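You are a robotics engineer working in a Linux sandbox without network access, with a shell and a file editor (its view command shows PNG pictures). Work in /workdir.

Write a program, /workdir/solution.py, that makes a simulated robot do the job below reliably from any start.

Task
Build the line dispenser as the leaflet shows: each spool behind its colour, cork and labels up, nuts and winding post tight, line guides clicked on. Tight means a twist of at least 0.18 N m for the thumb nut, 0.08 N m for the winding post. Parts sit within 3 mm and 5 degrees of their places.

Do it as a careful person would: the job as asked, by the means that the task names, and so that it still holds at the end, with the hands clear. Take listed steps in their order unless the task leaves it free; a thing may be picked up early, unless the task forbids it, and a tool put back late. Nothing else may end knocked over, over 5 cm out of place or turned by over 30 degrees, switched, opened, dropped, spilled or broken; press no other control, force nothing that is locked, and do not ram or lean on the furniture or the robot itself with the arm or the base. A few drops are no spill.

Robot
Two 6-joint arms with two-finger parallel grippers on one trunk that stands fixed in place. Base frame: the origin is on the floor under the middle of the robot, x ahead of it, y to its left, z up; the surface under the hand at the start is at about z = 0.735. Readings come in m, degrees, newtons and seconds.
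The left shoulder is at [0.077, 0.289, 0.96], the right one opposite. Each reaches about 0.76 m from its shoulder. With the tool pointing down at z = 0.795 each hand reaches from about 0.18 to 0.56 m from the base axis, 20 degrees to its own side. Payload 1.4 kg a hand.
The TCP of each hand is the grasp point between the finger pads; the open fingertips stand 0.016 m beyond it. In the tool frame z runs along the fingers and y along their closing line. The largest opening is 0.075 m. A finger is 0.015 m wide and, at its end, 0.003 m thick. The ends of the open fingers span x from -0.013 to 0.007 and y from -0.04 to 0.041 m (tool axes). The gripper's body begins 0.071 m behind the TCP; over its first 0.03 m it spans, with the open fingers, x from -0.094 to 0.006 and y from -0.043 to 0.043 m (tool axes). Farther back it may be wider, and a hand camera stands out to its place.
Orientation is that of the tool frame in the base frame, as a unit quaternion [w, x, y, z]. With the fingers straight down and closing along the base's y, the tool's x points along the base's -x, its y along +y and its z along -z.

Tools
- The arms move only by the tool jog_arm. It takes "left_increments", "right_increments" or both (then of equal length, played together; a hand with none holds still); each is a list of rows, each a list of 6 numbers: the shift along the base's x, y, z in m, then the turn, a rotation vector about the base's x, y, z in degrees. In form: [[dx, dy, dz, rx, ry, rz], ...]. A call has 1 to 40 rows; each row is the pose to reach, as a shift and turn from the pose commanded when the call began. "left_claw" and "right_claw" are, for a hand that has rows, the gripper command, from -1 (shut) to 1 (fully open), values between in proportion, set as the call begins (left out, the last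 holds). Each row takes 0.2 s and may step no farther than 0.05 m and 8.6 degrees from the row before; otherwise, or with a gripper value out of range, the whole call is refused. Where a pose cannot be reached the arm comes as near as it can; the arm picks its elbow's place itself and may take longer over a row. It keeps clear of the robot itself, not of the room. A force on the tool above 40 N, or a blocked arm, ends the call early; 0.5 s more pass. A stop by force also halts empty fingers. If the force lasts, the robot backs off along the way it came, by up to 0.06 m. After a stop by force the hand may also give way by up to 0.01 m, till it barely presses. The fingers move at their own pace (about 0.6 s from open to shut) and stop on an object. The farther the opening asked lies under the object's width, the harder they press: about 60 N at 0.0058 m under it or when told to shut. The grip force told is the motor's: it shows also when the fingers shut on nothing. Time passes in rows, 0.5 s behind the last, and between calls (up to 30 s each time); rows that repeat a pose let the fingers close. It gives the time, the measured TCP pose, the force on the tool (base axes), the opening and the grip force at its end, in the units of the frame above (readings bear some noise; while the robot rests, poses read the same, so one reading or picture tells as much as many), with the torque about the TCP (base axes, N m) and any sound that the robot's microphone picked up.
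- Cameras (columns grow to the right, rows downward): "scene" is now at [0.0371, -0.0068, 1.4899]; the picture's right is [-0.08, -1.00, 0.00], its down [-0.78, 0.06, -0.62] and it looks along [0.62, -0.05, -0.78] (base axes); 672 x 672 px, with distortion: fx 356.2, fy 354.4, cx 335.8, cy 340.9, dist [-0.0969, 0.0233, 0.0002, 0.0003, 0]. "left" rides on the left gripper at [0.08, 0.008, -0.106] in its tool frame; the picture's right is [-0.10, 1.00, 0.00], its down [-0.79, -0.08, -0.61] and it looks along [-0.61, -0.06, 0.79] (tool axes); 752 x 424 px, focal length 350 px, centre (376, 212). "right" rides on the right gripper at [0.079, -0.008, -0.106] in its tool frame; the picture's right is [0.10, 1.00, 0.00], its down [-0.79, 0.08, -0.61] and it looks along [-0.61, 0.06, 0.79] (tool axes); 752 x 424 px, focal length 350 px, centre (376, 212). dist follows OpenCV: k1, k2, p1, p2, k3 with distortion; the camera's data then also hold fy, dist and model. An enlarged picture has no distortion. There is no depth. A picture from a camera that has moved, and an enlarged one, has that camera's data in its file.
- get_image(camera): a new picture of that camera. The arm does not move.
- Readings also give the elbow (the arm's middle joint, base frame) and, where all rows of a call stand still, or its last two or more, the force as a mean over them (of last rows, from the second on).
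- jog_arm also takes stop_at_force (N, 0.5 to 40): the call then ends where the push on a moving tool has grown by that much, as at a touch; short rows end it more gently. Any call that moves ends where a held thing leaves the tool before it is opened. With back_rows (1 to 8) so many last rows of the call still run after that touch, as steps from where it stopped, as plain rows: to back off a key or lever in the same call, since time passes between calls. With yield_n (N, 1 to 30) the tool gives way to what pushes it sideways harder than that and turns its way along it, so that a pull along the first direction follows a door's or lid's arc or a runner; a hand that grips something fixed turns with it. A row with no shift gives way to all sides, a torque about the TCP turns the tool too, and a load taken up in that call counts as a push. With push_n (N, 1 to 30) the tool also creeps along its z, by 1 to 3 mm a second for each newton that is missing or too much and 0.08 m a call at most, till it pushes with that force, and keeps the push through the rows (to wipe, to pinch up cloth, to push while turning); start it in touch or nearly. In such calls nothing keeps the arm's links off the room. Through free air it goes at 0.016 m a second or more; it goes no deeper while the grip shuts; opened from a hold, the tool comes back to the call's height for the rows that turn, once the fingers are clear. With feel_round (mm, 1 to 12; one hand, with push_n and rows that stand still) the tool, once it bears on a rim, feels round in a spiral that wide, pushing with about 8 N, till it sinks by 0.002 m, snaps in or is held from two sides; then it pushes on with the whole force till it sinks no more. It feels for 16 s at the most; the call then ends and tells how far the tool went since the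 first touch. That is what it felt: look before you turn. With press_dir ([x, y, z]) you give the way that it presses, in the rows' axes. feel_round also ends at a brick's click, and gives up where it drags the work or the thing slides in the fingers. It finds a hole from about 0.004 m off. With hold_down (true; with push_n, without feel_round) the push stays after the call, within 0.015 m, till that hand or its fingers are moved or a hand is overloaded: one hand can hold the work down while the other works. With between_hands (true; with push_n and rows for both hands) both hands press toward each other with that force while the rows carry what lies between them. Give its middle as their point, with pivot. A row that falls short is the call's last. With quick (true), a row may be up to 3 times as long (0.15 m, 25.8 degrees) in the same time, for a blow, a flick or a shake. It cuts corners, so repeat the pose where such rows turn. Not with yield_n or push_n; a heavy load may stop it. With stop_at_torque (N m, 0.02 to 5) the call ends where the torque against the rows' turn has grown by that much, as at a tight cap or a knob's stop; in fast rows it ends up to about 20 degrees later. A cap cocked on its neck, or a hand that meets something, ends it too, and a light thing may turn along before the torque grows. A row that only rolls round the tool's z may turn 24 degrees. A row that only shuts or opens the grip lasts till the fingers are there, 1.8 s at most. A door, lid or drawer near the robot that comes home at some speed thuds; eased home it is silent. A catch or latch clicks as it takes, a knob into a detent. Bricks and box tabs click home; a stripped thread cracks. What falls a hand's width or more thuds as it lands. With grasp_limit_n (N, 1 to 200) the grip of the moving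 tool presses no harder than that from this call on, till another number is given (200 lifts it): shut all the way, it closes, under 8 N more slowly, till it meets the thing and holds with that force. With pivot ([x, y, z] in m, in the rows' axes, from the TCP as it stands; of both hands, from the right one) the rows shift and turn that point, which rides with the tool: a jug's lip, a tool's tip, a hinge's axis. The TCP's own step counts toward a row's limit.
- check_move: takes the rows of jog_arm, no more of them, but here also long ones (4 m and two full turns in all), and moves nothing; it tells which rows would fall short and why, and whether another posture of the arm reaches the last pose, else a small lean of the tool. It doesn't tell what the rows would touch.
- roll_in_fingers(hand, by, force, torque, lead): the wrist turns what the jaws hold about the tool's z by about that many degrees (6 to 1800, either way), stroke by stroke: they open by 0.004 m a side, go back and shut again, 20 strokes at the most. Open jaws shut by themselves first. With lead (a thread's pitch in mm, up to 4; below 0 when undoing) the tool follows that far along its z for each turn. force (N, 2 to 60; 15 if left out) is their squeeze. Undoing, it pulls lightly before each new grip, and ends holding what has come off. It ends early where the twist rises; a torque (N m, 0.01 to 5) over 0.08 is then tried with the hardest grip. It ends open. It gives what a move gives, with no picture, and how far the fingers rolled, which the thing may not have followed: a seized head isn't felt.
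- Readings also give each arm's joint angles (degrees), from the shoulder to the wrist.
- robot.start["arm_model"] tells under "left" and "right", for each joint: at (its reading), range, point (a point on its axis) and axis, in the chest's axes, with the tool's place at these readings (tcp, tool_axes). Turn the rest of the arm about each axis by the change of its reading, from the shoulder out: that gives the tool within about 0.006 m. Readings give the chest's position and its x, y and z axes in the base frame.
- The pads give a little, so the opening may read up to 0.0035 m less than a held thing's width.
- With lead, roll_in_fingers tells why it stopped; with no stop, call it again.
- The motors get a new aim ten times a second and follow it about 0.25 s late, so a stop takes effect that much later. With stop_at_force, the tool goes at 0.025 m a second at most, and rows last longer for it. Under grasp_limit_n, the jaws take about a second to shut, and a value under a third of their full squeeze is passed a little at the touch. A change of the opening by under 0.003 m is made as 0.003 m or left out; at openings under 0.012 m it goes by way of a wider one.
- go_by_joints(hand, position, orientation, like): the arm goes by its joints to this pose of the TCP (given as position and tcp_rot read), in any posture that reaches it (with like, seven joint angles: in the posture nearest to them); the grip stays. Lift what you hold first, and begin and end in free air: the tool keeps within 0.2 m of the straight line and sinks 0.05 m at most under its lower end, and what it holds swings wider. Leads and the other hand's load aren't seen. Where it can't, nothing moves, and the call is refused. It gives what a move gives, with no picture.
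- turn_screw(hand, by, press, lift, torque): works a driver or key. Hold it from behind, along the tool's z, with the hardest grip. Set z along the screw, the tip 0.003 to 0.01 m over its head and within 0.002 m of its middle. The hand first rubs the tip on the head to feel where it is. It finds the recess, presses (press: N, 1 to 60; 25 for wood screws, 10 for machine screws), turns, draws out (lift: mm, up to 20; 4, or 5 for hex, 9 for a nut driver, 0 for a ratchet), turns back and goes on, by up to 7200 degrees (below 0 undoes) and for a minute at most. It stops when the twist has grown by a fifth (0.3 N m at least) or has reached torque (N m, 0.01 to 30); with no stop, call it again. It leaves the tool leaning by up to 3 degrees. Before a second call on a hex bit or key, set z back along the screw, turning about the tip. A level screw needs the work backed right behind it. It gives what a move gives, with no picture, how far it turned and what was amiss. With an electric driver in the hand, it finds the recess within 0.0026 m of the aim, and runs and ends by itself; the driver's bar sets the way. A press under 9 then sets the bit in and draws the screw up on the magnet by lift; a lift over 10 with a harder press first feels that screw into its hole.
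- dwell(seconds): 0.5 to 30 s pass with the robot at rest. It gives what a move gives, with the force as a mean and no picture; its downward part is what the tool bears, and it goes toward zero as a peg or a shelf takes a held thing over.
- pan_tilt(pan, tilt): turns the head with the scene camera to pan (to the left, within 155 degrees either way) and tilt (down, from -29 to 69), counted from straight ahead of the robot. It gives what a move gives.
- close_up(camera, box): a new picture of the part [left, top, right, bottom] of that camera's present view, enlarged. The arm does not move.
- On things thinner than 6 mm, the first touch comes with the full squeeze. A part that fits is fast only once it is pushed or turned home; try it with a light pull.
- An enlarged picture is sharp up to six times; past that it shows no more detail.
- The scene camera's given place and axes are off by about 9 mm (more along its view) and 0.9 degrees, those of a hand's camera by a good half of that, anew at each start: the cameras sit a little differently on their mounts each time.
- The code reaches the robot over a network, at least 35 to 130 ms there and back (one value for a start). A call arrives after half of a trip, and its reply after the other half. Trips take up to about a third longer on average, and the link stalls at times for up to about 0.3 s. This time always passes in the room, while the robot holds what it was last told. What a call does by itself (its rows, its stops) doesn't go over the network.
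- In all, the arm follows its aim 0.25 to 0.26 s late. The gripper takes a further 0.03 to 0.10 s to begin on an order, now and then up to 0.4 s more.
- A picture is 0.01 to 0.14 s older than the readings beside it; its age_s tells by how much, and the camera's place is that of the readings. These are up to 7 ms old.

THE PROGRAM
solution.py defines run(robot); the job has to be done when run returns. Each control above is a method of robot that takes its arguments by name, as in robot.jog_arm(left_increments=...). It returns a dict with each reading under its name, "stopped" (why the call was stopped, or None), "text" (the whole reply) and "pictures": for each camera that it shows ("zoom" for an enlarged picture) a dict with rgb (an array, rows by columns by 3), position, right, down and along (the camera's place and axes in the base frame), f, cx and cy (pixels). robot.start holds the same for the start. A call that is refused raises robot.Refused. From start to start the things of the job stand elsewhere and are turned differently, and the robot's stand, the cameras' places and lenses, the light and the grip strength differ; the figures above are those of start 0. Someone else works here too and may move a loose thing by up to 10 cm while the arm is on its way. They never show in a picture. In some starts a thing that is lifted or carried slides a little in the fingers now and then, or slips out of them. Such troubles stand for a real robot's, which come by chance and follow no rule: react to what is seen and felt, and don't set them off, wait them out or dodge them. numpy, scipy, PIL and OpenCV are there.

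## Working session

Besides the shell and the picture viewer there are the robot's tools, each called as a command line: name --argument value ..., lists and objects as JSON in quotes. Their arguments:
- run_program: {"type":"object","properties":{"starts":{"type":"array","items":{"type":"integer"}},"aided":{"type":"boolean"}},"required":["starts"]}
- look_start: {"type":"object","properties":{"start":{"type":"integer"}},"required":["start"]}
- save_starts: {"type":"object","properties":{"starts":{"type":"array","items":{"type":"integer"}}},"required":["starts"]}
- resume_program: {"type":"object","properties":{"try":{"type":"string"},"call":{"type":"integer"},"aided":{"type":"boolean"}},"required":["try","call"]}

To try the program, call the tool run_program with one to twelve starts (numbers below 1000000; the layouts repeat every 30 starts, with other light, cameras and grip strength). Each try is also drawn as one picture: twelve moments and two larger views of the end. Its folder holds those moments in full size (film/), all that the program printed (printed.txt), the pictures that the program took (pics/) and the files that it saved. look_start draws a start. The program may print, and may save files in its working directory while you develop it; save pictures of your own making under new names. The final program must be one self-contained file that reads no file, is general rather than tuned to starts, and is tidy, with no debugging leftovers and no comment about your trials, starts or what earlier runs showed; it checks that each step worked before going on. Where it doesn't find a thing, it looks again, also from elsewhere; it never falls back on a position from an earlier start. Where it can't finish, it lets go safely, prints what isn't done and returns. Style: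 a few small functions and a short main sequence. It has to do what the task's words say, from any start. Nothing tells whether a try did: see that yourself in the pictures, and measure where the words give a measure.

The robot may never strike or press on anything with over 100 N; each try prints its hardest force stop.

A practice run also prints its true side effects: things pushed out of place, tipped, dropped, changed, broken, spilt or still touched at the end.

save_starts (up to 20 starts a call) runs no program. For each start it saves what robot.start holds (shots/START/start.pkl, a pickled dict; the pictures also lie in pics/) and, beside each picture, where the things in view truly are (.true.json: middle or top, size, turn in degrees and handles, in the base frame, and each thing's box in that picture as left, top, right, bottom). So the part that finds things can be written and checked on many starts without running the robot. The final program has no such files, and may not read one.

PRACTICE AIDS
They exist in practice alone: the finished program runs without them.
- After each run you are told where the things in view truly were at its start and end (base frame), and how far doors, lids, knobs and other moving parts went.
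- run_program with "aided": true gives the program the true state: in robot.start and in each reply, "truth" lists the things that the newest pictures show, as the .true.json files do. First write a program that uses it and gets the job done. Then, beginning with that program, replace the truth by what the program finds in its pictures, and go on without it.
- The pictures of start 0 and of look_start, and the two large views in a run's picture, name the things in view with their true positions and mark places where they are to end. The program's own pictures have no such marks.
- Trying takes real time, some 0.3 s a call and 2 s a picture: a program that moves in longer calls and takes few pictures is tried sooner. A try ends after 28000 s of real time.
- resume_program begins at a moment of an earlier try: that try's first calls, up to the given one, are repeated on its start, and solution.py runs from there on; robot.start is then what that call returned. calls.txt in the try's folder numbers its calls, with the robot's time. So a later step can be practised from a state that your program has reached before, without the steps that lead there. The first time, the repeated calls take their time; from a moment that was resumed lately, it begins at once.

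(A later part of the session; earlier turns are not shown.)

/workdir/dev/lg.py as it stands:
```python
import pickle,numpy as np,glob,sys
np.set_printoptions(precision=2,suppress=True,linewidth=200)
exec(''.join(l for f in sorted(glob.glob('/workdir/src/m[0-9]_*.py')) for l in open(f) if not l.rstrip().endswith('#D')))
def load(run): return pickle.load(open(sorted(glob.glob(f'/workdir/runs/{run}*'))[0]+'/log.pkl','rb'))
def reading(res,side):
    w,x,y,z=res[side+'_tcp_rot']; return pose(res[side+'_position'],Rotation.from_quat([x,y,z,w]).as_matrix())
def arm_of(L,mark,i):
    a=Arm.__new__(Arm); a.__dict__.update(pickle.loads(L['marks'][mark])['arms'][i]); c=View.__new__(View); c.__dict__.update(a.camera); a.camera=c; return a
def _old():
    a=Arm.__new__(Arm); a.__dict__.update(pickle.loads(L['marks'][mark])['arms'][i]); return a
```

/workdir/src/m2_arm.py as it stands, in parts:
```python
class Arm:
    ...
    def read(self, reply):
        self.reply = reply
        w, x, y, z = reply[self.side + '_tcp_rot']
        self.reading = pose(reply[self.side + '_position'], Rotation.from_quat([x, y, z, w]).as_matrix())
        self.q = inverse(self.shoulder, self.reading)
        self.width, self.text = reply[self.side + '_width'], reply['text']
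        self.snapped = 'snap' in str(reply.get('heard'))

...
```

```bash
cd /workdir; cat src/m3_vision.py src/dbg.py
```

```text
# ---------------------------------------------------------------- pictures

def opponent(rgb):
    """Lightness, red over green and green over blue, all as logarithms."""
    log = np.log(rgb + 10)
    return np.stack([log.mean(-1), log[..., 0] - log[..., 1], log[..., 1] - log[..., 2]], -1)


def sample(image, pixels):
    flat = pixels.reshape(-1, pixels.shape[-2], 2).astype(np.float32)
    found = cv2.remap(image, flat, None, cv2.INTER_LINEAR, borderValue=(np.nan,) * 3)
    return found.reshape(pixels.shape[:-1] + image.shape[2:])


class View:
    """A picture without distortion, with the pose of its camera."""

    def __init__(self, picture, correction=np.eye(4)):
        axes = Rotation.from_matrix(np.transpose([picture[k] for k in ('right', 'down', 'along')]))
        self.pose = correction @ pose(picture['position'], axes.as_matrix())
        self.eye = self.pose[:3, 3]
        self.f, self.centre = picture['f'], np.array([picture['cx'], picture['cy']]) - .5
        self.rgb = picture['rgb'].astype(np.float32)

    def pixels(self, points):
        seen = (points - self.eye) @ self.pose[:3, :3]
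        return seen[..., :2] / np.maximum(seen[..., 2:], 1e-3) * self.f + self.centre

    def slope(self, points, directions):
        """The way that these directions run in the picture."""
        return unit(self.pixels(points + 1e-4 * directions) - self.pixels(points) + 1e-9)

    @cached_property
    def tint(self):
        """Colours relative to the blue of the table."""
        tint = opponent(cv2.GaussianBlur(self.rgb, (0, 0), 1))
        table = tint[::4, ::4].reshape(-1, 3)
        table = table[(table[:, 0] > 4.2) & np.all(abs(table[:, 1:] + .16) < .13, 1)]
        return tint - np.float32(np.median(table, 0) if len(table) > 50 else [5.1, -.12, -.13])

    @cached_property
    def grain(self):
        """Direction of the edges as a doubled angle, nearly of unit length where they are clear."""
        log = np.log(cv2.GaussianBlur(self.rgb, (0, 0), 1) + 25)
        x, y = cv2.Sobel(log, -1, 1, 0) / 8, cv2.Sobel(log, -1, 0, 1) / 8
        grain = np.dstack([(x * x - y * y).mean(-1), (2 * x * y).mean(-1)])
        grain /= (x * x + y * y).mean(-1, keepdims=True) + .012 ** 2
        return cv2.GaussianBlur(grain, (0, 0), max(1, self.f / 700))

    def classes(self, points):
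        """For each class of colour, which of the points show it."""
        light, red, yellow = np.moveaxis(sample(self.tint, self.pixels(points)), -1, 0)
        warm = red + yellow
        return dict(table=(warm < .13) & (warm > -.25) & (yellow < .12) & (light > -.9),
                    pale=(warm > .17) & (red < .26) & (yellow < .35) & (light > -.6),
                    grey=(warm > .12) & (warm < .3) & (light > -.9), blue=warm < -.3, yellow=(yellow > .62) & (red > .1),
                    brown=(red > .29) & (yellow < .62), black=light < -.8)


# ---------------------------------------------------------------- what things look like

# Points on edges, the way the edges run and their outward side; then the step in colour
# across them, how far it may be off, and whether they lie in shade, so that only the hue tells.
Edges = namedtuple('Edges', 'points along out step spread shaded', defaults=(0, 1e3, False))

# Rims in mm: radius, height, and the cosine up to which they show, from the side of the eye.
RIMS = dict(disc=[(18.55, 10, -1), (18.96, 7.4, .35), (18.96, .35, .35), (5.33, 10, -1)],
            spool=[(26.6, 28, -1), (26.6, 0, .35), (26.6, 1.9, .75), (5.3, 28, -1)],
            nut=[(13.95, 15.4, -1), (13.45, 16, .75), (13.95, 5.4, .35), (5.15, 16, -1)],
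            post=[(4.01, 61.9, -1), (5.52, 59.84, -.2), (8.95, 23.75, .3), (10.09, 0, .35)])
FLANKS = dict(post=[((6.25, 40), (5.52, 59.8)), ((10.09, 4), (10.09, 22))])    # from, to: radius, height
# Whole profiles in mm, for parts that have fallen: radius and height, from the foot to the top.
PROFILES = dict(disc=[(5.3, 0), (19, 0), (19, 10), (5.3, 10)],
                spool=[(5.3, 0), (26.6, 0), (26.6, 2), (23.5, 2), (23.5, 26), (26.6, 26), (26.6, 28), (5.3, 28)],
                nut=[(5.2, 0), (7.8, 0), (7.8, 5.4), (14, 5.4), (14, 16), (5.2, 16)],
                post=[(10, 0), (10, 23), (6.8, 26), (5.5, 61)])
GUIDE_BODY, GUIDE_BEVEL, BASE_BEVEL = np.array([.01794, .014, .0223]), .00113, .0023
LABEL_STEPS = dict(blue=((-.5, -.35, -.5), (.2, .15, .18)), yellow=((-.3, .1, .8), (.2, .06, .3)),
                   brown=((-.75, .25, .18), (.25, .11, .14)))


def round_outline(kind, eye):
    points, along, toward = [], [], np.arctan2(eye[1], eye[0])
    for radius, height, least in RIMS[kind]:
        a = np.linspace(-np.pi, np.pi, 48 if radius > 8 else 24, endpoint=False)
        a = a[np.cos(a) >= least] + toward
        out = np.c_[np.cos(a), np.sin(a), 0 * a]
        points.append(out * radius + height * UP)
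        along.append(np.cross(UP, out))
    for foot, top in FLANKS.get(kind, ()):
        for a in toward + np.array([-1, 1]) * np.arccos(min(1, foot[0] / 1e3 / norm(eye[:2]))):
            points.append(np.linspace(foot, top, 14) @ [[np.cos(a), np.sin(a), 0], UP])
            along.append(np.tile(UP, (14, 1)))
    return np.vstack(points) / 1e3, np.vstack(along)


def profile_outline(kind, eye):
    """The rims and flanks of a round part that it does not hide itself, from whichever side it is seen."""
    profile, points, along = np.array(PROFILES[kind]), [], []
    for radius, height in profile:
        a = np.linspace(-np.pi, np.pi, int(radius * 2.5), endpoint=False)
        out = np.c_[np.cos(a), np.sin(a), 0 * a]
        points.append(out * radius + height * UP)
        along.append(np.cross(UP, out))
    for foot, top in zip(profile, profile[1:]):
        count = int((top[1] - foot[1]) / 1.5)
        for a in np.radians(heading(eye)) + np.array([-1, 1]) * np.arccos(min(1, foot[0] / 1e3 / norm(eye[:2]))):
            points.append(np.linspace(foot, top, count) @ [[np.cos(a), np.sin(a), 0], UP])
            along.append(np.tile(UP, (count, 1)))
    points, along = np.vstack(points), np.vstack(along)
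    rays = points[:, None] + unit(eye * 1e3 - points)[:, None] * np.geomspace(1, 60, 40)[:, None]
    hidden = np.any(norm(rays[..., :2], axis=-1) < np.interp(rays[..., 2], *profile.T[::-1], 0, 0) - .2, 1)
    return points[~hidden] / 1e3, along[~hidden]


def guide_outline(eye):
    """The edges of the guide's body between a face that shows and one that does not, and of its eyelet."""
    middle, half = GUIDE_BODY * UP / 2, GUIDE_BODY / 2 - GUIDE_BEVEL
    points, along = [], []
    for corner in grid((-1, 0, 1), (-1, 0, 1), (-1, 0, 1)):
        if abs(corner).sum() == 2 and np.sum(corner * (eye - middle) > half) == 1:
            way = 1 - abs(corner)
            out = unit(np.cross(way, eye - middle - corner * half))
            points.append(middle + np.linspace(corner - way, corner + way, 16) * half
                          + GUIDE_BEVEL * out * np.sign(out @ corner))
            along.append(np.tile(way, (16, 1)))
    for a in range(-120, 121, 8):
        way, _, spoke = rot([0, a, 0]).T
        out = unit(np.cross(way, eye - .0273 * UP))
        points.append(.0273 * UP + .0044 * spoke + .0012 * out * np.sign(out @ spoke))
        along.append(way)
    return np.vstack(points), np.vstack(along)


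def rectangle(low, high, spacing):
    """Points along the sides of a level rectangle, and their outward directions."""
    corners = np.array([low, [high[0], low[1]], high, [low[0], high[1]], low]) @ np.eye(2, 3)
    points, out = [], []
    for a, b in zip(corners, corners[1:]):
        points.append(np.linspace(a, b, int(norm(b - a) / spacing) + 2)[1:-1])
        out.append(np.tile(np.cross(unit(b - a), UP), (len(points[-1]), 1)))
    return np.vstack(points), np.vstack(out)


def base_edges(eye):
    """The far sides of the base's top, the lower border of its near sides, and the borders of its labels."""
    points, out = rectangle(-BASE_HALF, BASE_HALF, .005)
    slant, along = np.sum((eye - points) * out, 1) / eye[2], np.cross(UP, out)
    far, near = slant < -.15, (slant > .05) & (np.arange(len(points)) % 2 == 0)
    bevel = (points - BASE_BEVEL * (out + UP))[far]
    across = unit(np.cross(along[far], eye - bevel))
    edges = [Edges(bevel + BASE_BEVEL * across, along[far], across, (.25, .13, .16), (.4, .06, .08)),
             Edges(points[near] - .007 * UP, along[near], out[near], (0, .13, .16), (.4, .06, .08), True)]
    for colour, x in SLOTS.items():
        points, out = rectangle((x - LABEL_HALF, LABEL_Y[0]), (x + LABEL_HALF, LABEL_Y[1]), .0025)
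        edges.append(Edges(points, np.cross(UP, out), out, *LABEL_STEPS[colour]))
    return edges


def edges_of(view, kind, T):
    """The edges that a thing at the pose T shows in this view, in its own frame."""
    eye = apply(inv(T), view.eye)
    if kind == 'base':
        return base_edges(eye)
    if kind in FALLS:
        kind, foot = FALLS[kind].kind, lie(kind)
        seen_from = apply(inv(foot), eye)
        points, along = guide_outline(seen_from) if kind == 'guide' else profile_outline(kind, seen_from)
        points, along = apply(foot, points), along @ foot[:3, :3].T
    else:
        points, along = guide_outline(eye) if kind == 'guide' else round_outline(kind, eye)
    return [Edges(points, along, unit(np.cross(along, eye - points)))]


# ---------------------------------------------------------------- finding and measuring

def match_base(view, T, span, turns):
    """Rough pose of the base within span of T, from the colours in the plane of its top."""
    cell = .002 if span < .1 else .003
    xs, shifts = np.arange(-.16, .16, cell), np.arange(-.16 - span, .16 + span, cell)
    seen = view.classes(apply(T, grid(shifts, shifts)).reshape(len(shifts), -1, 3))
    best = -np.inf, T
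    for turn in turns:
        x, y = (grid(xs, xs) @ rot(UP * turn)).T[:2].reshape(2, len(xs), -1)
        rim = np.maximum(abs(x) - BASE_HALF[0], abs(y) - BASE_HALF[1])
        labels = {colour: 4 * ((abs(x - at) < LABEL_HALF) & (y > LABEL_Y[0]) & (y < LABEL_Y[1]))
                  for colour, at in SLOTS.items()}
        weights = dict(labels, table=np.where(rim < 0, -1, .5 * (rim < .02)),
                       pale=np.where(rim < 0, .3, -1. * (rim < .02)) - sum(labels.values()) / 4)
        scores = sum(cv2.matchTemplate(np.float32(seen[k]), np.float32(w), cv2.TM_CCORR)
                     for k, w in weights.items())
        _, score, _, (j, i) = cv2.minMaxLoc(scores * cell ** 2)
        if score > best[0]:
            best = score, T @ upright([i * cell - span, j * cell - span, 0], turn)
    return best


def match_part(view, kind, T, span, turns=(0,), cell=.001):
    """Rough pose of a part within span of T, and how well its outline shows there (up to 1)."""
    steps = np.arange(-span, span + 1e-6, cell)
    shifts = grid(steps, steps) @ T[:3, :3].T
    best = -np.inf, T
    for turn in (0,) if kind in ROUND else turns:
        turned = T @ upright(0, turn)
        edges = edges_of(view, kind, turned)[0]
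        points = apply(turned, edges.points)
        x, y = view.slope(points, edges.along @ turned[:3, :3].T).T
        grain = np.nan_to_num(sample(view.grain, view.pixels(shifts[:, None] + points)))
        scores = np.einsum('spk,pk->s', grain, np.c_[y * y - x * x, -2 * x * y]) / len(points)
        if scores.max() > best[0]:
            best = scores.max(), pose(shifts[scores.argmax()]) @ turned
    return best


def trace(view, T, edges, reach):
    """Seeks each edge point across its edge: those found, their pixels and the edge's normals."""
    points = apply(T, edges.points)
    along = view.slope(points, edges.along @ T[:3, :3].T)
    normal = along @ [[0, -1], [1, 0]]
    normal *= np.sign(np.sum(normal * view.slope(points, edges.out @ T[:3, :3].T), 1, keepdims=True))
    line = view.pixels(points)[:, None] + normal[:, None] * np.arange(-reach - 5, reach + 6)[:, None]
    profile = sum(sample(view.rgb, line + k * along[:, None]) for k in (-1, 0, 1)) / 3
    if edges.shaded:
        profile = 150 * (profile + 10) / (profile + 10).mean(-1, keepdims=True)
    at = [profile[:, k:k + 2 * reach + 1] for k in range(11)]
    inner, outer = sum(at[1:4]) / 3, sum(at[7:10]) / 3
    miss = np.sum(((opponent(inner) - opponent(outer) - edges.step) / edges.spread) ** 2, -1)
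    contrast = norm(inner - outer, axis=-1) + 1e-3
    before, here, after = (np.sum((at[k - 1] - at[k + 1]) * (inner - outer), -1) / contrast for k in (4, 5, 6))
    crest = (miss < 7) & (here >= before) & (here >= after) & (here > contrast / 4)
    offsets = np.arange(-reach, reach + 1)
    score = np.where(crest, np.sqrt(abs(here)) * np.exp(-miss / 8 - (offsets / (reach + 1)) ** 2 / 2), 0)
    i = np.flatnonzero(score.max(1) > 0)
    k = score[i].argmax(1)
    finer = (before - after)[i, k] / 2 / np.minimum((before - 2 * here + after)[i, k], -1e-6)
    return edges.points[i], line[i, k + 5] + normal[i] * finer[:, None], normal[i]


def fit(view, kind, guess, doubt, reaches):
    """Exact pose of a thing near the guess, and how many edge points bear it out.

    doubt: how far the guess may be off along, and (in radians) about, its own axes.
    """
    T, doubt = guess, np.asarray(doubt)
    for reach in reaches:
        found = [trace(view, T, edges, reach) for edges in edges_of(view, kind, T) if len(edges.points)]
        points, pixels, normals = map(np.concatenate, zip(*found))
        if len(points) < 10:
            return guess, 0
        for scale in np.geomspace(max(reach / 2, .8), max(reach / 8, .6), 5):
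            seen = inv(view.pose) @ T
            X = apply(seen, points)
            miss = np.sum((view.pixels(apply(T, points)) - pixels) * normals, 1)
            pull = np.c_[normals, -np.sum(normals * X[:, :2], 1) / X[:, 2]] * view.f / X[:, 2:] @ seen[:3, :3]
            J = np.c_[pull, np.cross(points, pull)]
            weights = 1 / (scale + miss ** 2 / scale) ** 2
            moved = inv(guess) @ T
            step = -np.linalg.solve(J.T * weights @ J + np.diag(doubt ** -2), J.T @ (weights * miss)
                                    + np.r_[moved[:3, 3], np.radians(rvec(moved[:3, :3]))] / doubt ** 2)
            T = T @ pose(step[:3], rot(np.degrees(step[3:])))
    return T, np.sum(abs(miss) < 1.5)


def tint_of(view, kind, T):
    """The middling colour of a part's top, or of its side where that tells more."""
    if kind in FALLS:
        width, height = KINDS[FALLS[kind].kind][:2]
        across = np.array([-.25, 0, .25]) * width
        points = apply(lie(kind), grid(across, across, np.array([.1, .3, .5]) * height))
    else:
        width, height = KINDS[kind][:2]
        radius, heights = dict(spool=(.45, (.3, .6, 1)), guide=(.3, (.3, .6)), post=(.1, (.2, .6))).get(kind, (.36, (1,)))
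        a = np.radians(heading(apply(inv(T), view.eye)) + np.linspace(-1, 1, 12) * (60 if heights[0] < 1 else 165))
        points = np.vstack([np.c_[np.cos(a), np.sin(a), 0 * a] * radius * width + UP * height * h for h in heights])
    return np.median(np.nan_to_num(sample(view.tint, view.pixels(apply(T, points)))), 0)


def is_plain(view, kind, T):
    """Whether the upper face of a round part shows neither lettering nor a collar."""
    width, height = KINDS[kind][:2]
    points = np.vstack([np.outer(np.linspace(.25, .41, 12) * width, rot(UP * a)[:, 0]) for a in range(0, 360, 3)])
    edges = norm(sample(view.grain, view.pixels(apply(T, points + UP * height))), axis=-1) > .5
    note('  busy', kind, edges.mean())  #D
    return edges.mean() < .08

# ---- development only ----
import pickle as _pk, traceback as _tb
np.set_printoptions(precision=2, suppress=True, linewidth=200)
_NAME=dict(disc='brake disc',spool='suture spool',nut='thumb nut',guide='line guide',post='winding post')
_KEPT=[]; _R=[]; _F=open('notes.txt','w')
def note(*a): print(*[round(float(x),4 if abs(x)<.08 else 2) if isinstance(x,(float,np.floating)) else x for x in a],flush=True,file=_F)
def clock(r): return f't={r.time} call={r.n} pics={r.pics}'
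def keep(view,kind,guess,T,n): _KEPT.append(dict(pic=_R[0].pics,call=_R[0].n,pose=view.pose,f=view.f,centre=view.centre,kind=kind,guess=guess,T=T,n=n,truth=_R[0].truth))
def describe(m):
    out=[]
    for d in m.details[1:]:
        if isinstance(d,Part): out+=[d.kind,d.colour,d.pose[:2,3]*1e3,round(float(heading(d.pose[:3,0])))]
        elif isinstance(d,np.ndarray) and d.shape==(4,4): out+=['tilt',round(np.degrees(np.arccos(-d[2,2])))] if d[2,2]<0 else ['to',d[:2,3]*1e3]
        else: out.append(d)
    return out
def truth(arm,kind,T,fresh=False,rel=None):
    r=_R[0]; kind=FALLS[kind].kind if kind in FALLS else kind
    if not r.aided: return ''
    if fresh: arm.look()
    ts=[t for t in r.truth or [] if t['name']==_NAME[kind]]
    if not ts: return 'T none'
    t=min(ts,key=lambda t:norm(np.array(t['centre'])-T[:3,3])); b=[x for x in r.truth if x['name']=='dispenser base']
    if rel is not None and b:
        B=upright([*b[0]['centre'][:2],BASE_TOP],b[0]['yaw']); c=apply(inv(B),t['centre'])-UP*KINDS[kind].height/2
        return f"T-est {(c-rel[:3,3])*1e3} tilt {t['tilt']} yaw {wrap(t['yaw']-b[0]['yaw'],180)}"
    return f"T {t['centre']} tilt {t['tilt']}"
class _Rec:
    def __init__(s,robot):
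        s.r=robot; s.start=robot.start; s.Refused=robot.Refused; s.n=globals().get('CALL0',0); s.pics=0; s.time=0; s.truth=robot.start.get('truth'); s.aided=s.truth is not None; s.log=[]
    def __getattr__(s,name):
        f=getattr(s.r,name)
        def g(**kw):
            s.n+=1
            try: res=f(**kw)
            except s.Refused as e: note('REFUSED',name,str(e)[:300]); s.n-=1; raise
            s.pics+=len(res.get('pictures') or {}); s.time=res.get('time',s.time)
            if res.get('pictures'): s.truth=res.get('truth')
            for l in res['text'].split('\n'):
                if 'heard' in l or 'out of reach' in l or (l.startswith('stopped') and 'torque grew' not in l): note('  !!',s.n,l[:200])
            s.log.append((s.n,name,{k:v for k,v in kw.items() if 'increments' not in k},{k:v for k,v in res.items() if k not in('pictures','text')},{c:{k:v for k,v in p.items() if k!='rgb'} for c,p in (res.get('pictures') or {}).items()}))
            return res
        return g
_MARKS={}
def mark(job):
    r=_R[0]; arms=[{k:(v if k!='camera' else dict(v.__dict__,rgb=np.zeros((424,752,0)))) for k,v in a.__dict__.items() if k!='robot'} for a in job.arms]
    d={k:v for k,v in job.__dict__.items() if k not in('robot','arms','unready','memory')}
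    _MARKS[r.n]=_pk.dumps(dict(arms=arms,job=d,memory={k:v if k=='suspect' else [tuple(p) for p in v] for k,v in job.memory.__dict__.items()},unready=len(job.unready))); note('---- mark',r.n)
_run=run
def run(robot):
    global Job,homes
    r=_Rec(robot); _R.append(r)
    try:
        if 'STATE' not in globals(): return _run(r)
        S=_pk.loads(STATE); job=Job.__new__(Job); job.__dict__.update(S['job']); job.robot=r; job.arms=[]
        for d in S['arms']:
            a=Arm.__new__(Arm); a.__dict__.update(d); a.robot=r; a.camera=View.__new__(View); a.camera.__dict__.update(d['camera']); job.arms.append(a)
        job.memory=Memory(); job.memory.__dict__.update({k:v if k=='suspect' else [Part(*p) for p in v] for k,v in S.get('memory',dict(mounted=S.get('mounted'))).items()}); job.unready=job.arms[2-S['unready']:]
        if 'experiment' in globals(): return experiment(job)
        for home in homes()[len(job.memory.mounted):][:globals().get('STEPS',99)]:
            t=job.finish(home)
            if t: print('Stopped',t); break
        job.park()
    finally:
        note('END',clock(r)); _pk.dump(dict(log=r.log,kept=_KEPT,marks=_MARKS),open('log.pkl','wb'))
```

```bash
cd /workdir; cat dev/kv.py dev/tr.py | head -70; python dev/tr.py 036_start1/ nut 2>&1 | head -30; awk '/mark 464/,/mark 527/' runs/036_start1/notes.txt | cut -c1-200 | head -50
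```

```text
"""kv.py RUN call... : guess (red) and fit (green) drawn on the pictures"""
exec(open('/workdir/dev/lg.py').read())
@lru_cache
def total(run): return sum(len(e[4]) for e in load(run)['log'])
def picture(run,k):
    d=sorted(glob.glob(f'/workdir/runs/{run}*'))[0]
    fs=sorted(glob.glob(d+'/pics/*.png'),key=lambda f:int(f.split('/')[-1].split('_')[0]))
    fs=[f for f in fs if int(f.split('/')[-1].split('_')[0])>0]
    return fs[-total(run):][k['pic']-1]
def view_of(run,k):
    v=View.__new__(View); v.pose=k['pose']; v.eye=v.pose[:3,3]; v.f=k['f']; v.centre=k['centre']
    v.rgb=cv2.imread(picture(run,k))[...,::-1].astype(np.float32); return v
def pano(run,call,offset=np.zeros(3)):
    """the first panorama at or after this call"""
    i,P=0,[]
    for n,name,kw,res,p in load(run)['log']:
        i+=len(p)
        if n>=call and kw.get('camera')=='scene' and len(P)<2: P.append(dict(p['zoom'],rgb=cv2.imread(picture(run,dict(pic=i)))[...,::-1].copy())); tr=res.get('truth')
    class R:
        def close_up(s,**k): return dict(pictures=dict(zoom=P.pop(0)))
    return panorama(R(),pose(offset)),tr
def overlay(v,items):
    im=np.ascontiguousarray(v.rgb[...,::-1].astype(np.uint8))
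    for kind,T,c in items:
        for e in edges_of(v,kind,T):
            for p in v.pixels(apply(T,e.points)): cv2.circle(im,tuple(np.int32(np.round(p*16))),12,c,-1,cv2.LINE_AA,4)
    return im
def sheet(ims,cols=2,w=640):
    ims=[cv2.resize(i,(w,int(w*i.shape[0]/i.shape[1])),interpolation=cv2.INTER_AREA) for i in ims]
    h=max(i.shape[0] for i in ims); ims=[np.vstack([i,np.zeros((h-i.shape[0],w,3),np.uint8)]) for i in ims]
    ims+=[ims[0]*0]*(-len(ims)%cols)
    cv2.imwrite('/workdir/pics/a.png',np.vstack([np.hstack(ims[i:i+cols]) for i in range(0,len(ims),cols)]))
if __name__=='__main__':
    run=sys.argv[1]; L=load(run); ims=[]
    o=dict(a.split('=') for a in sys.argv[2:] if '=' in a)
    for a in sys.argv[2:]:
        if '=' in a: continue
        lo,hi=map(int,(a+'-'+a).split('-')[:2])
        for k in L['kept']:
            if lo<=k['call']<=hi and o.get('kind',k['kind'])==k['kind']:
                v=view_of(run,k); im=overlay(v,[(k['kind'],k['guess'],(0,0,255)),(k['kind'],k['T'],(0,255,0))])
                cv2.putText(im,f"{k['call']} {k['kind']} {k['n']}",(5,25),0,.8,(0,255,255),2); ims.append(im)
    sheet(ims,int(o.get('cols',2)),int(o.get('w',640))); print(len(ims))
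"""tr.py RUN : changes of the true state"""
exec(open('/workdir/dev/lg.py').read())
L=load(sys.argv[1]); names=sys.argv[2:]; last={}
for n,name,kw,res,p in L['log']:
    if not p or not res.get('truth'): continue
    for t in res['truth']:
        if names and not any(s in t['name'] for s in names): continue
        key=(t['name'],t.get('id') or t.get('colour'))
        s=(np.array(t['centre']),t.get('tilt'))
        olds=last.setdefault(key,[])
        if not any(norm(o[0]-s[0])<.004 and abs((o[1] or 0)-(s[1] or 0))<10 for o in olds): olds.append(s); print(n,key,t['centre'],t.get('tilt'))
Traceback (most recent call last):
  File "/workdir/dev/tr.py", line 3, in <module>
    L=load(sys.argv[1]); names=sys.argv[2:]; last={}
  File "<string>", line 4, in load
NotADirectoryError: [Errno 20] Not a directory: '/workdir/runs/036_start1/calls.txt/log.pkl'
---- mark 464
SCENE -0.5 [390. 168.] -124.0 7 of 7 offset [-6.32  9.99  0.  ] t=797.8 call=467 pics=186
MOVE shift_part right nut  [ 513.39 -276.71] 3 tilt 0 to [360. -60.]
nut score 0.82 88 moved [ 0.81 -0.57 16.03] [ 0.2  -0.21 -0.  ]
nut score 0.69 81 moved [0.01 2.29 0.6 ] [-0.36  0.53  0.  ]
  off [ 1.76 -3.4   1.2 ] [-0.11 -0.07  0.16]
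nut score 0.73 86 moved [ 0.12 -0.16  0.05] [-0.26  0.55  0.  ]
  off [ 0.74 -0.04  1.94] [-0.09 -0.19  0.04]
  creep [ 0.74 -0.04 27.94]
  creep [-1.08 -0.53 -0.06]
  creep [-1.08 -0.53 -0.06]
  creep [-1.08 -0.53 -0.06]
shut 0.027 [ 2.32 -0.61  3.66]
DROP nut [ 414.61 -108.68  753.78]
MISS DROPPED nut
---- mark 483
SCENE -0.5 [390. 168.] -124.0 7 of 7 offset [-6.32  9.99  0.  ] t=832.5 call=486 pics=191
MOVE examine right nut  [401. -91.] 0
nut score 0.57 58 moved [-4.47 -1.68 11.14] [-0.6  -1.08 -0.1 ]
  busy nut 0.22
overturned nut score 0.51 66 moved [ 0.21 -0.42  0.74] [0.06 0.42 0.01]
nut on its rim score 0.38 66 moved [-0.47 -5.44 13.85] [-3.05 -1.53 -6.3 ]
EXAMINED [('nut', 0.22), ('overturned nut', 0.49), ('nut on its rim', -0.02)] T [0.408, -0.098, 0.746] tilt 41
---- mark 489
SCENE -0.5 [390. 168.] -124.0 7 of 7 offset [-6.32  9.99  0.  ] t=846.5 call=492 pics=195
MOVE turn_up right overturned nut  [ 407.21 -100.42] -170 tilt 42 to [320. -80.]
overturned nut score 0.43 52 moved [ 4.64  2.18 -8.6 ] [-0.33  0.21 -0.03]
overturned nut score 0.2 71 moved [-1.79  0.67  6.07] [ 1.1  -1.04  0.29]
overturned nut score 0.26 54 moved [ 9.77  5.   -8.03] [-0.39 -0.24  0.  ]
MISS the overturned nut is not where it was
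---- mark 502
SCENE -0.5 [390. 168.] -124.0 7 of 7 offset [-6.32  9.99  0.  ] t=869.0 call=505 pics=200
MOVE examine right nut  [401. -91.] 0
nut score 0.51 49 moved [-2.97 -2.63 10.38] [ 0.17 -0.63  0.02]
  busy nut 0.24
overturned nut score 0.51 64 moved [-2.18 -1.08  8.92] [ 0.84 -0.23 -0.04]
nut on its rim score 0.32 43 moved [ 3.36 -1.66 14.23] [-0.35 -0.19 -9.64]
EXAMINED [('nut', 0.16), ('overturned nut', 0.48)] T [0.408, -0.098, 0.746] tilt 41
---- mark 508
SCENE -0.5 [390. 168.] -124.0 7 of 7 offset [-6.32  9.99  0.  ] t=882.2 call=511 pics=204
MOVE turn_up right overturned nut  [407.82 -99.58] 170 tilt 42 to [320. -80.]
overturned nut score 0.44 45 moved [10.22  0.61 -0.6 ] [-0.25 -0.38  0.06]
overturned nut score 0.21 54 moved [-5.88  1.21  0.36] [ 0.48 -0.   -0.03]
overturned nut score 0.29 58 moved [-9.08  0.6   0.5 ] [0.77 0.49 0.1 ]
MISS the overturned nut is not where it was
---- mark 521
SCENE -0.5 [390. 168.] -124.0 7 of 7 offset [-6.32  9.99  0.  ] t=905.1 call=524 pics=209
MOVE examine right nut  [401. -91.] 0
nut score 0.53 52 moved [-3.17 -3.12 11.54] [-0.51  0.26  0.06]
  busy nut 0.24
```

```bash
cd /workdir; cat dev/lg.py; cat > dev/falls.py <<'E'
"""falls.py RUN… : resting tilted states seen in surveys"""
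exec(open('/workdir/dev/lg.py').read())
for pat in sys.argv[1:]:
  for d in sorted(glob.glob(f'/workdir/runs/{pat}*')):
    if not os.path.exists(d+'/log.pkl'): continue
    L=pickle.load(open(d+'/log.pkl','rb')); seen=[]
    for n,name,kw,res,p in L['log']:
        if kw.get('camera')!='scene' or not res.get('truth'): continue
        for t in res['truth']:
            if (t.get('tilt') or 0)>4:
                c=np.array(t['centre'])
                if not any(o[0]==t['name'] and norm(o[1]-c)<.004 and abs(o[2]-t['tilt'])<8 for o in seen):
                    seen.append((t['name'],c,t['tilt'])); print(os.path.basename(d),n,t['name'],t['centre'],'tilt',t['tilt'],'yaw',t['yaw'],t['size'])
E
sed -i '2i import os' dev/falls.py; python dev/falls.py 036 033 032 031 030| head -70
```

```text
import pickle,numpy as np,glob,sys
np.set_printoptions(precision=2,suppress=True,linewidth=200)
exec(''.join(l for f in sorted(glob.glob('/workdir/src/m[0-9]_*.py')) for l in open(f) if not l.rstrip().endswith('#D')))
def load(run): return pickle.load(open(sorted(glob.glob(f'/workdir/runs/{run}*'))[0]+'/log.pkl','rb'))
def reading(res,side):
    w,x,y,z=res[side+'_tcp_rot']; return pose(res[side+'_position'],Rotation.from_quat([x,y,z,w]).as_matrix())
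def arm_of(L,mark,i):
    a=Arm.__new__(Arm); a.__dict__.update(pickle.loads(L['marks'][mark])['arms'][i]); c=View.__new__(View); c.__dict__.update(a.camera); a.camera=c; return a
def _old():
    a=Arm.__new__(Arm); a.__dict__.update(pickle.loads(L['marks'][mark])['arms'][i]); return a
036_start1 350 thumb nut [0.411, -0.107, 0.745] tilt 17 yaw 16.0 [0.027, 0.027, 0.016]
036_start1 387 thumb nut [0.499, -0.016, 0.743] tilt 180 yaw 30.0 [0.027, 0.027, 0.016]
036_start1 485 thumb nut [0.408, -0.098, 0.746] tilt 41 yaw 66.0 [0.027, 0.027, 0.016]
036_start12 633 thumb nut [0.336, -0.171, 0.749] tilt 90 yaw 25.0 [0.027, 0.027, 0.016]
036_start12 707 thumb nut [0.343, -0.229, 0.746] tilt 40 yaw 136.0 [0.027, 0.027, 0.016]
036_start14 96 brake disc [0.424, 0.145, 0.752] tilt 180 yaw 101.0 [0.037, 0.037, 0.01]
036_start14 178 brake disc [0.428, 0.259, 0.754] tilt 90 yaw 87.0 [0.037, 0.037, 0.01]
036_start14 200 brake disc [0.394, 0.342, 0.754] tilt 90 yaw -172.0 [0.037, 0.037, 0.01]
036_start14 257 brake disc [0.41, 0.144, 0.756] tilt 15 yaw 47.0 [0.037, 0.037, 0.01]
036_start7 896 thumb nut [0.416, -0.396, 0.749] tilt 90 yaw 168.0 [0.027, 0.027, 0.016]
036_start8 430 thumb nut [0.419, -0.029, 0.745] tilt 25 yaw -14.0 [0.027, 0.027, 0.016]
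036_start8 633 thumb nut [0.42, -0.028, 0.748] tilt 55 yaw -3.0 [0.027, 0.027, 0.016]
033_start29 1023 thumb nut [0.417, 0.03, 0.743] tilt 180 yaw -36.0 [0.027, 0.027, 0.016]
033_start29 1069 thumb nut [0.434, 0.212, 0.793] tilt 180 yaw 21.0 [0.027, 0.027, 0.016]
030_start2 352 winding post [0.436, -0.159, 0.75] tilt 88 yaw -108.0 [0.02, 0.02, 0.062]
030_start22 304 suture spool [0.755, 0.352, 0.762] tilt 90 yaw -168.0 [0.052, 0.052, 0.028]
030_start6 131 brake disc [0.547, 0.25, 0.74] tilt 180 yaw -6.0 [0.037, 0.037, 0.01]
030_start9 1091 line guide [0.405, -0.243, 0.748] tilt 90 yaw 100.0 [0.018, 0.014, 0.033]
030_start9 1368 line guide [0.4, -0.241, 0.748] tilt 90 yaw 103.0 [0.018, 0.014, 0.033]
030_start9 1445 line guide [0.396, -0.235, 0.748] tilt 90 yaw 104.0 [0.018, 0.014, 0.033]
030_start9 1574 line guide [0.394, -0.23, 0.748] tilt 90 yaw 106.0 [0.018, 0.014, 0.033]
```

```bash
cd /workdir; awk '/mark 1233/,/mark 1281/' runs/036_start12/notes.txt | cut -c1-330 | head -60; python - <<'E'
exec(open('/workdir/dev/lg.py').read())
L=load('036_start12')
for n,name,kw,res,p in L['log']:
    if n in (1239,1240,1241,1242,1243,1244,1275,1276,1277,1278,1279,1280,1281): print(n,name,np.array(res['left_position']),np.array(res['left_joint angles']),res['stopped'])
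E
```

```text
---- mark 1233
SCENE -0.34 [402.  78.] -124.0 3 of 4 offset [-4.52  2.56  0.  ] t=2824.4 call=1236 pics=399
MOVE mount left guide  [ 342.1  -138.87] -150 tilt 0 guide blue [-92.  -24.1] -180
guide score 0.8 126 moved [  1.85 -10.71  -3.27] [-0.93 -1.47  1.26]
  !! 1240 left hand out of reach, approached as far as the arm can: row 1 (row 1: the arm would meet the other arm; short by 0.016 m and 1.0 degrees)
  !! 1243 left hand out of reach, approached as far as the arm can: row 2 (row 2: the arm would meet the other arm; short by 0.004 m and 0.0 degrees)
MISS a pose is out of reach
---- mark 1243
SCENE -0.34 [402.  78.] -124.0 3 of 4 offset [-4.52  2.56  0.  ] t=2859.2 call=1246 pics=402
MOVE inspect left guide blue [-92.  -24.1] 0
base 243 [402.72  73.16] -122.43 lean [2.24 1.61] sag -0.25
base 245 [403.02  72.91] -122.4 lean [2.29 1.82] sag -0.77
guide score 0.11 85 moved [-0.38  1.12  4.14] [-0.69  0.58 -1.22]
base 252 [402.74  73.58] -122.37 lean [2.27 1.85] sag -0.74
guide score 0.13 84 moved [ 0.68 -1.16 -3.15] [ 0.06 -0.5   1.26]
base 212 [402.71  73.18] -122.59 lean [2.28 1.67] sag -1.23
guide score 0.1 90 moved [ 0.47 -1.91 -1.36] [-1.55 -0.57 -0.6 ]
base 258 [402.1   72.23] -122.27 lean [2.23 1.83] sag -0.58
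guide score 0.08 68 moved [0.1  1.34 9.45] [-0.55 -0.47  1.28]
---- mark 1260
SCENE -0.34 [402.  75.] -124.0 3 of 4 offset [-4.17  0.14  0.  ] t=2889.2 call=1263 pics=413
MOVE examine right guide  [ 354. -142.] 30
guide score 0.84 112 moved [ 1.4   0.33 -5.04] [-0.96  0.98  0.02]
guide on its back score 0.43 95 moved [ 2.74  1.58 -7.93] [0.79 0.27 1.96]
guide on its side score 0.51 77 moved [  2.27   1.96 -11.6 ] [ 0.09 -0.36  4.02]
EXAMINED [('guide', 0.78), ('guide on its back', 0.44), ('guide on its side', 0.54)] T [0.344, -0.145, 0.751] tilt 0
---- mark 1266
SCENE -0.34 [402.  75.] -124.0 3 of 4 offset [-4.17  0.14  0.  ] t=2908.0 call=1269 pics=417
MOVE mount left guide  [ 341.81 -139.12] -150 tilt 0 guide blue [-92.  -24.1] -180
guide score 0.78 124 moved [ 0.62 -8.95 -1.74] [-0.26 -0.81  1.01]
guide score 0.67 120 moved [-1.25  0.83  1.99] [ 0.04 -1.1   3.28]
  off [ -1.82   3.95 -14.93] [ 2.18  0.94 -2.8 ]
  !! 1275 left hand out of reach, approached as far as the arm can: row 3 (row 3: the arm would meet the other arm; short by 0.008 m and 1.0 degrees)
  !! 1279 left hand out of reach, approached as far as the arm can: row 1 (row 1: the arm would meet the other arm; short by 0.028 m and 4.0 degrees)
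MISS a pose is out of reach
---- mark 1279
  !! 1280 left hand out of reach, approached as far as the arm can: row 1 (row 1: the arm would meet the other arm; short by 0.026 m and 3.0 degrees)
MISS a pose is out of reach
---- mark 1280
  !! 1281 left hand out of reach, approached as far as the arm can: row 1 (row 1: the arm would meet the other arm; short by 0.029 m and 3.0 degrees)
MISS a pose is out of reach
---- mark 1281
1239 jog_arm [ 0.35 -0.15  0.83] [ 61.3  64.6   0.   39.8  70.4  86.9 -87.6] None
1240 jog_arm [ 0.35 -0.15  0.83] [ 61.4  66.1   0.   35.8  72.8  87.  -87.5] None
1241 jog_arm [ 0.35 -0.15  0.83] [ 61.4  66.    0.   35.8  72.7  87.  -87.4] None
1242 jog_arm [ 0.35 -0.15  0.83] [ 61.4  66.2   0.   35.8  72.9  87.1 -87.3] None
1243 jog_arm [ 0.35 -0.15  0.83] [ 61.4  66.5   0.   35.7  73.3  87.4 -87.1] None
1244 jog_arm [0.19 0.53 0.94] [-62.3   8.8   0.  104.7  66.1  86.8  -2.8] None
1275 jog_arm [ 0.34 -0.15  0.79] [ 62.7  75.6   0.   26.3  77.7  88.7 -82.3] None
1276 jog_arm [ 0.34 -0.15  0.79] [ 62.7  75.6   0.   26.3  77.7  88.8 -82.3] None
1277 jog_arm [ 0.34 -0.15  0.79] [ 62.7  75.5   0.   26.6  78.   88.8 -82.3] None
1278 jog_arm [ 0.33 -0.14  0.79] [ 62.7  77.2   0.   23.3  80.8  88.9 -82.3] None
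1279 jog_arm [ 0.33 -0.14  0.79] [ 62.7  77.1   0.   24.   80.8  88.9 -82.3] None
1280 jog_arm [ 0.33 -0.14  0.78] [ 62.7  77.3   0.   24.9  80.6  88.9 -82.3] None
1281 jog_arm [ 0.33 -0.14  0.78] [ 62.7  77.3   0.   24.9  80.5  88.9 -82.3] None
```

```bash
cd /workdir; awk '/mark 76$/,/mark 456/' runs/036_start14/notes.txt | grep -E "mark|MOVE|EXAM|MISS|DROP|fallen|down|!!" | cut -c1-230 | head -90
```

```text
---- mark 76
MOVE mount left disc  [418. 290.] -2 tilt 0 disc blue [-92.  28.] -112
DROP disc [382.05 149.84 815.  ]
MISS DROPPED disc
---- mark 94
   fallen? overturned disc [426. 148.] 0.0 0.54
MOVE inspect left disc blue [-92.  28.] 0
---- mark 111
   fallen? overturned disc [427. 147.] 0.0 0.54
MOVE examine left disc  [566. 325.] 0
EXAMINED [('disc', 0.82), ('overturned disc', -2.73), ('disc on its rim', 0.5)] T [0.563, 0.319, 0.74] tilt 0
---- mark 117
   fallen? overturned disc [427. 146.] 0.0 0.54
MOVE examine left disc  [649. 198.] 0
EXAMINED [('disc', 0.84), ('overturned disc', -3.54), ('disc on its rim', 0.39)] T [0.646, 0.195, 0.74] tilt 0
---- mark 123
   fallen? overturned disc [427. 146.] 0.0 0.54
MOVE examine left overturned disc  [427. 146.] 0
EXAMINED [('disc', -0.81), ('overturned disc', 0.85)] T [0.424, 0.145, 0.752] tilt 180
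---- mark 129
MOVE mount left disc  [561.36 318.25] 92 tilt 0 disc blue [-92.  28.] -113
---- mark 155
MOVE turn_up left overturned disc  [423.49 145.98] 67 tilt 38 to [440. 260.]
down [440.66 257.76 747.61] T [0.431, 0.257, 0.754] tilt 100
---- mark 176
MOVE shift_part left disc on its rim  [434.88 258.04] -6 tilt 0 to [400. 340.]
down [393.57 342.17 734.38] T [0.395, 0.343, 0.754] tilt 91
---- mark 198
   fallen? disc on its rim [244.27 -39.  ] -115.0 0.42
MOVE examine right disc on its rim  [244.27 -39.  ] -115
EXAMINED [('disc on its rim', 0.29)] T [0.28, 0.009, 0.752] tilt 0
---- mark 204
MOVE shift_part left disc  [639.69 191.67] -11 tilt 32 to [480. 260.]
down [493.   267.09 734.28] T [0.492, 0.265, 0.74] tilt 0
---- mark 233
MOVE examine left disc  [496. 273.] 0
EXAMINED [('disc', 0.81), ('overturned disc', -3.23)] T [0.492, 0.265, 0.74] tilt 0
---- mark 239
MOVE mount left disc  [487.56 266.17] -5 tilt 0 disc yellow [-12.  28.] -100
DROP disc [409.89 132.41 811.02]
MISS DROPPED disc
---- mark 255
MOVE inspect left disc yellow [-12.  28.] 0
---- mark 272
MOVE examine left disc  [414. 149.] 0
EXAMINED [('disc', 0.71), ('overturned disc', -3.4)] T [0.41, 0.144, 0.756] tilt 15
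---- mark 278
MOVE mount left disc  [408.79 146.38] -24 tilt 0 disc yellow [-12.  28.] -100
---- mark 306
MOVE turn_up left disc on its rim  [242.42 -31.53] 56 tilt 42 to [300. 240.]
MISS the disc on its rim is not where it was
---- mark 322
   fallen? disc on its rim [248.87 -36.5 ] -115.0 0.42
MOVE examine right disc on its rim  [248.87 -36.5 ] -115
EXAMINED [] T [0.28, 0.009, 0.752] tilt 0
---- mark 328
MOVE search left disc brown [68. 28.] 0 to [330. 300.]
   fallen? disc on its rim [ 552. -139.] 95.0 0.42
EXAMINED [('disc on its rim', 0.23)] T [0.28, 0.009, 0.752] tilt 0
---- mark 336
MOVE turn_up right disc on its rim  [ 579.05 -143.57] 159 tilt 37 to [ 360. -220.]
MISS the hand does not come to rest in its place
---- mark 362
MOVE search right disc brown [68. 28.] 0 to [ 330. -300.]
   fallen? overturned disc [ 422. -214.] 0.0 0.53
EXAMINED [('disc', -1.92), ('overturned disc', 0.24)] T [0.28, 0.009, 0.752] tilt 0
---- mark 370
MOVE turn_up right overturned disc  [ 426.93 -210.34] -146 tilt 42 to [ 340. -220.]
MISS the overturned disc is not where it was
---- mark 380
MOVE search left disc brown [68. 28.] 0 to [330.   0.]
MISS no disc is to be seen
---- mark 388
MOVE search left disc brown [68. 28.] 0 to [580. 300.]
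   fallen? disc on its rim [843. 244.] 175.0 0.52
EXAMINED [('disc', -0.33)] T [0.394, 0.342, 0.754] tilt 90
---- mark 396
MOVE search left disc brown [68. 28.] 0 to [580. 300.]
MISS no disc is to be seen
---- mark 404
MOVE search right disc brown [68. 28.] 0 to [ 580. -300.]
MISS no disc is to be seen
---- mark 412
MOVE search left disc brown [68. 28.] 0 to [580.   0.]
MISS no disc is to be seen
---- mark 420
MOVE search left disc brown [68. 28.] 0 to [354.  78.]
   fallen? disc on its rim [818. 200.] -95.0 0.49
EXAMINED [('disc on its rim', 0.43)] T [0.394, 0.342, 0.754] tilt 90
---- mark 428
```

```bash
cd /workdir; awk '/mark 485$/,/mark 530/' runs/036_start7/notes.txt | cut -c1-160 | head -40;  awk '/mark 8[3-9][0-9]$/,/mark 924/' runs/036_start7/notes.txt | grep -E "mark|MOVE|EXAM|MISS|DROP|fallen|down|!!|score" | cut -c1-200 | head -40
```

```text
---- mark 485
SCENE -0.62 [360. -15.] -76.0 7 of 7 offset [ 5.77 -4.1  -0.  ] t=843.0 call=488 pics=185
MOVE mount right nut  [ 551. -321.] 63 tilt 0 nut blue [-92.  28.] -143
nut score 0.82 90 moved [-14.53   6.94   0.91] [0.21 0.22 0.  ]
nut score 0.69 83 moved [-0.24  4.11 -0.62] [-0.6   0.55  0.14]
  off [-2.3  -5.77 -1.95] [-0.15  0.39  0.24]
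nut score 0.74 84 moved [-0.03 -0.   -0.18] [-0.59  0.53  0.11]
  off [-0.19 -1.66  1.13] [ 0.26 -0.3  -0.38]
  creep [-0.19 -1.66 27.13]
  creep [ 0.42 -2.06 -0.47]
  creep [ 0.42 -2.06 -0.47]
  creep [ 0.42 -2.06 -0.47]
shut 0.0266 [ 1.91 -1.45  1.17]
base 160 [360.4   -1.88] -72.02 lean [0.04 0.58] sag -5.66
nut score 0.67 81 moved [-0.01  0.25  2.06] [-0.54 -0.53  0.02]
held [-4.2  -0.13 17.74] w 0.0266 T [0.359, 0.066, 0.817] tilt 2
base 172 [359.62  -0.14] -71.96 lean [-0.14  0.56] sag -4.2
  off [-0.34 -2.73 -0.79] [ 0.14 -0.07 -0.06]
base 171 [359.42  -0.17] -71.97 lean [-0.23  0.58] sag -4.34
  off [-1.54 -3.4  -3.27] [-0.47  0.03 -0.05]
base 171 [360.03  -0.08] -72.01 lean [-0.29  0.62] sag -4.46
  off [-3.23 -1.89 -3.33] [-0.58  0.25 -0.  ]
base 170 [359.72  -0.38] -71.99 lean [-0.28  0.58] sag -4.26
  off [-1.79 -2.99 -3.24] [-0.68  0.16 -0.02]
base 173 [359.84  -0.44] -72.01 lean [-0.31  0.61] sag -4.26
  off [-0.93 -2.54 -3.62] [-0.37  0.52  0.1 ]
base 169 [359.51  -0.55] -72.01 lean [-0.31  0.6 ] sag -4.04
  off [-2.   -3.13 -3.09] [-0.5   0.44 -0.15]
base 168 [359.6   -0.18] -72.0 lean [-0.31  0.59] sag -4.26
  off [-2.37 -3.3  -3.41] [-0.5   0.44  0.09]
base 171 [359.44  -0.36] -72.0 lean [-0.31  0.57] sag -4.17
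  off [-1.82 -2.91 -3.32] [-0.73  0.38 -0.02]
DROP nut [453.52 -12.43 811.31]
MISS the hand does not come to rest in its place
---- mark 525
SCENE -0.62 [360. -15.] -76.0 7 of 7 offset [ 5.77 -4.1  -0.  ] t=912.5 call=528 pics=200
MOVE inspect left nut blue [-92.  28.] 0
base 240 [360.75 -17.08] -71.63 lean [2.25 2.04] sag -2.74
base 239 [360.52 -17.29] -71.61 lean [2.32 1.88] sag -3.08
nut score 0.12 58 moved [0.5  1.18 0.96] [0.1  0.41 0.01]
---- mark 838
MOVE shift_part right guide  [ 491.77 -236.4 ] 65 tilt 0 to [ 340. -240.]
guide score 0.77 126 moved [-8.61  4.9  -0.78] [-0.67  0.16 -1.17]
guide score 0.78 119 moved [-0.2   3.24  1.4 ] [-0.81 -0.01 -0.26]
guide score 0.82 119 moved [ 0.12 -0.05  0.4 ] [-0.62  0.05  0.09]
down [ 330.39 -231.43  729.37] T [0.331, -0.233, 0.752] tilt 2
---- mark 863
MOVE turn_up right nut on its rim  [ 612.47 -191.45] -166 tilt 37 to [ 420. -380.]
nut on its rim score 0.63 72 moved [ 3.4  -3.97  1.74] [-0.18  0.69  1.23]
nut on its rim score 0.5 44 moved [-1.3  -0.19  0.46] [ 0.28 -0.89  6.5 ]
nut on its rim score 0.46 40 moved [-0.13 -0.39  0.01] [ 0.16 -0.32  7.2 ]
nut on its rim score 0.44 45 moved [ 5.52  3.05 -4.6 ] [ 0.11 -0.23 -6.74]
nut on its rim score 0.4 47 moved [-4.61 -2.5   3.53] [-0.28  0.64 -1.55]
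down [ 420.33 -383.26  739.97] T [0.423, -0.394, 0.749] tilt 76
---- mark 894
   fallen? overturned nut [ 419. -403.] 0.0 0.52
MOVE examine right overturned nut  [ 419. -403.] 0
nut score 0.45 58 moved [-4.41  1.57 10.93] [-0.14 -1.13 -0.13]
overturned nut score 0.44 74 moved [ 3.83 -1.63 -9.52] [ 0.48 -0.01 -0.19]
nut on its rim score 0.39 57 moved [ 4.95 -2.98 -9.57] [0.13 0.51 9.41]
EXAMINED [('nut', 0.11), ('overturned nut', 0.37), ('nut on its rim', 0.37)] T [0.416, -0.396, 0.749] tilt 90
---- mark 900
MOVE turn_up right overturned nut  [ 418.33 -404.63] 164 tilt 42 to [ 340. -440.]
overturned nut score 0.31 67 moved [-11.35   6.62  -6.22] [-0.02  0.49  0.03]
overturned nut score 0.35 62 moved [ 3.49 -2.27 -9.01] [ 0.08  0.14 -0.1 ]
overturned nut score 0.25 58 moved [5.64 1.09 0.34] [-0.96  0.36 -0.  ]
overturned nut score 0.35 74 moved [23.07 -1.41 -8.36] [-0.62  0.01  0.05]
overturned nut score 0.28 66 moved [ 8.53 -2.84  5.64] [-0.23  0.7  -0.03]
overturned nut score 0.31 66 moved [ 3.2  -1.78  7.34] [0.64 0.01 0.04]
MISS the overturned nut is not where it was
---- mark 918
   fallen? overturned nut [ 419. -403.] 0.0 0.52
MOVE examine right overturned nut  [ 419. -403.] 0
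nut score 0.43 59 moved [ -0.52  -0.62 -10.7 ] [ 0.64 -0.33  0.02]
overturned nut score 0.47 64 moved [-1.87 -1.43 -9.52] [0.38 0.21 0.06]
nut on its rim score 0.42 59 moved [-1.55 -0.29  4.32] [-0.04 -0.3   9.07]
EXAMINED [('nut', 0.09), ('overturned nut', 0.45), ('nut on its rim', 0.39)] T [0.416, -0.396, 0.749] tilt 90
---- mark 924
```

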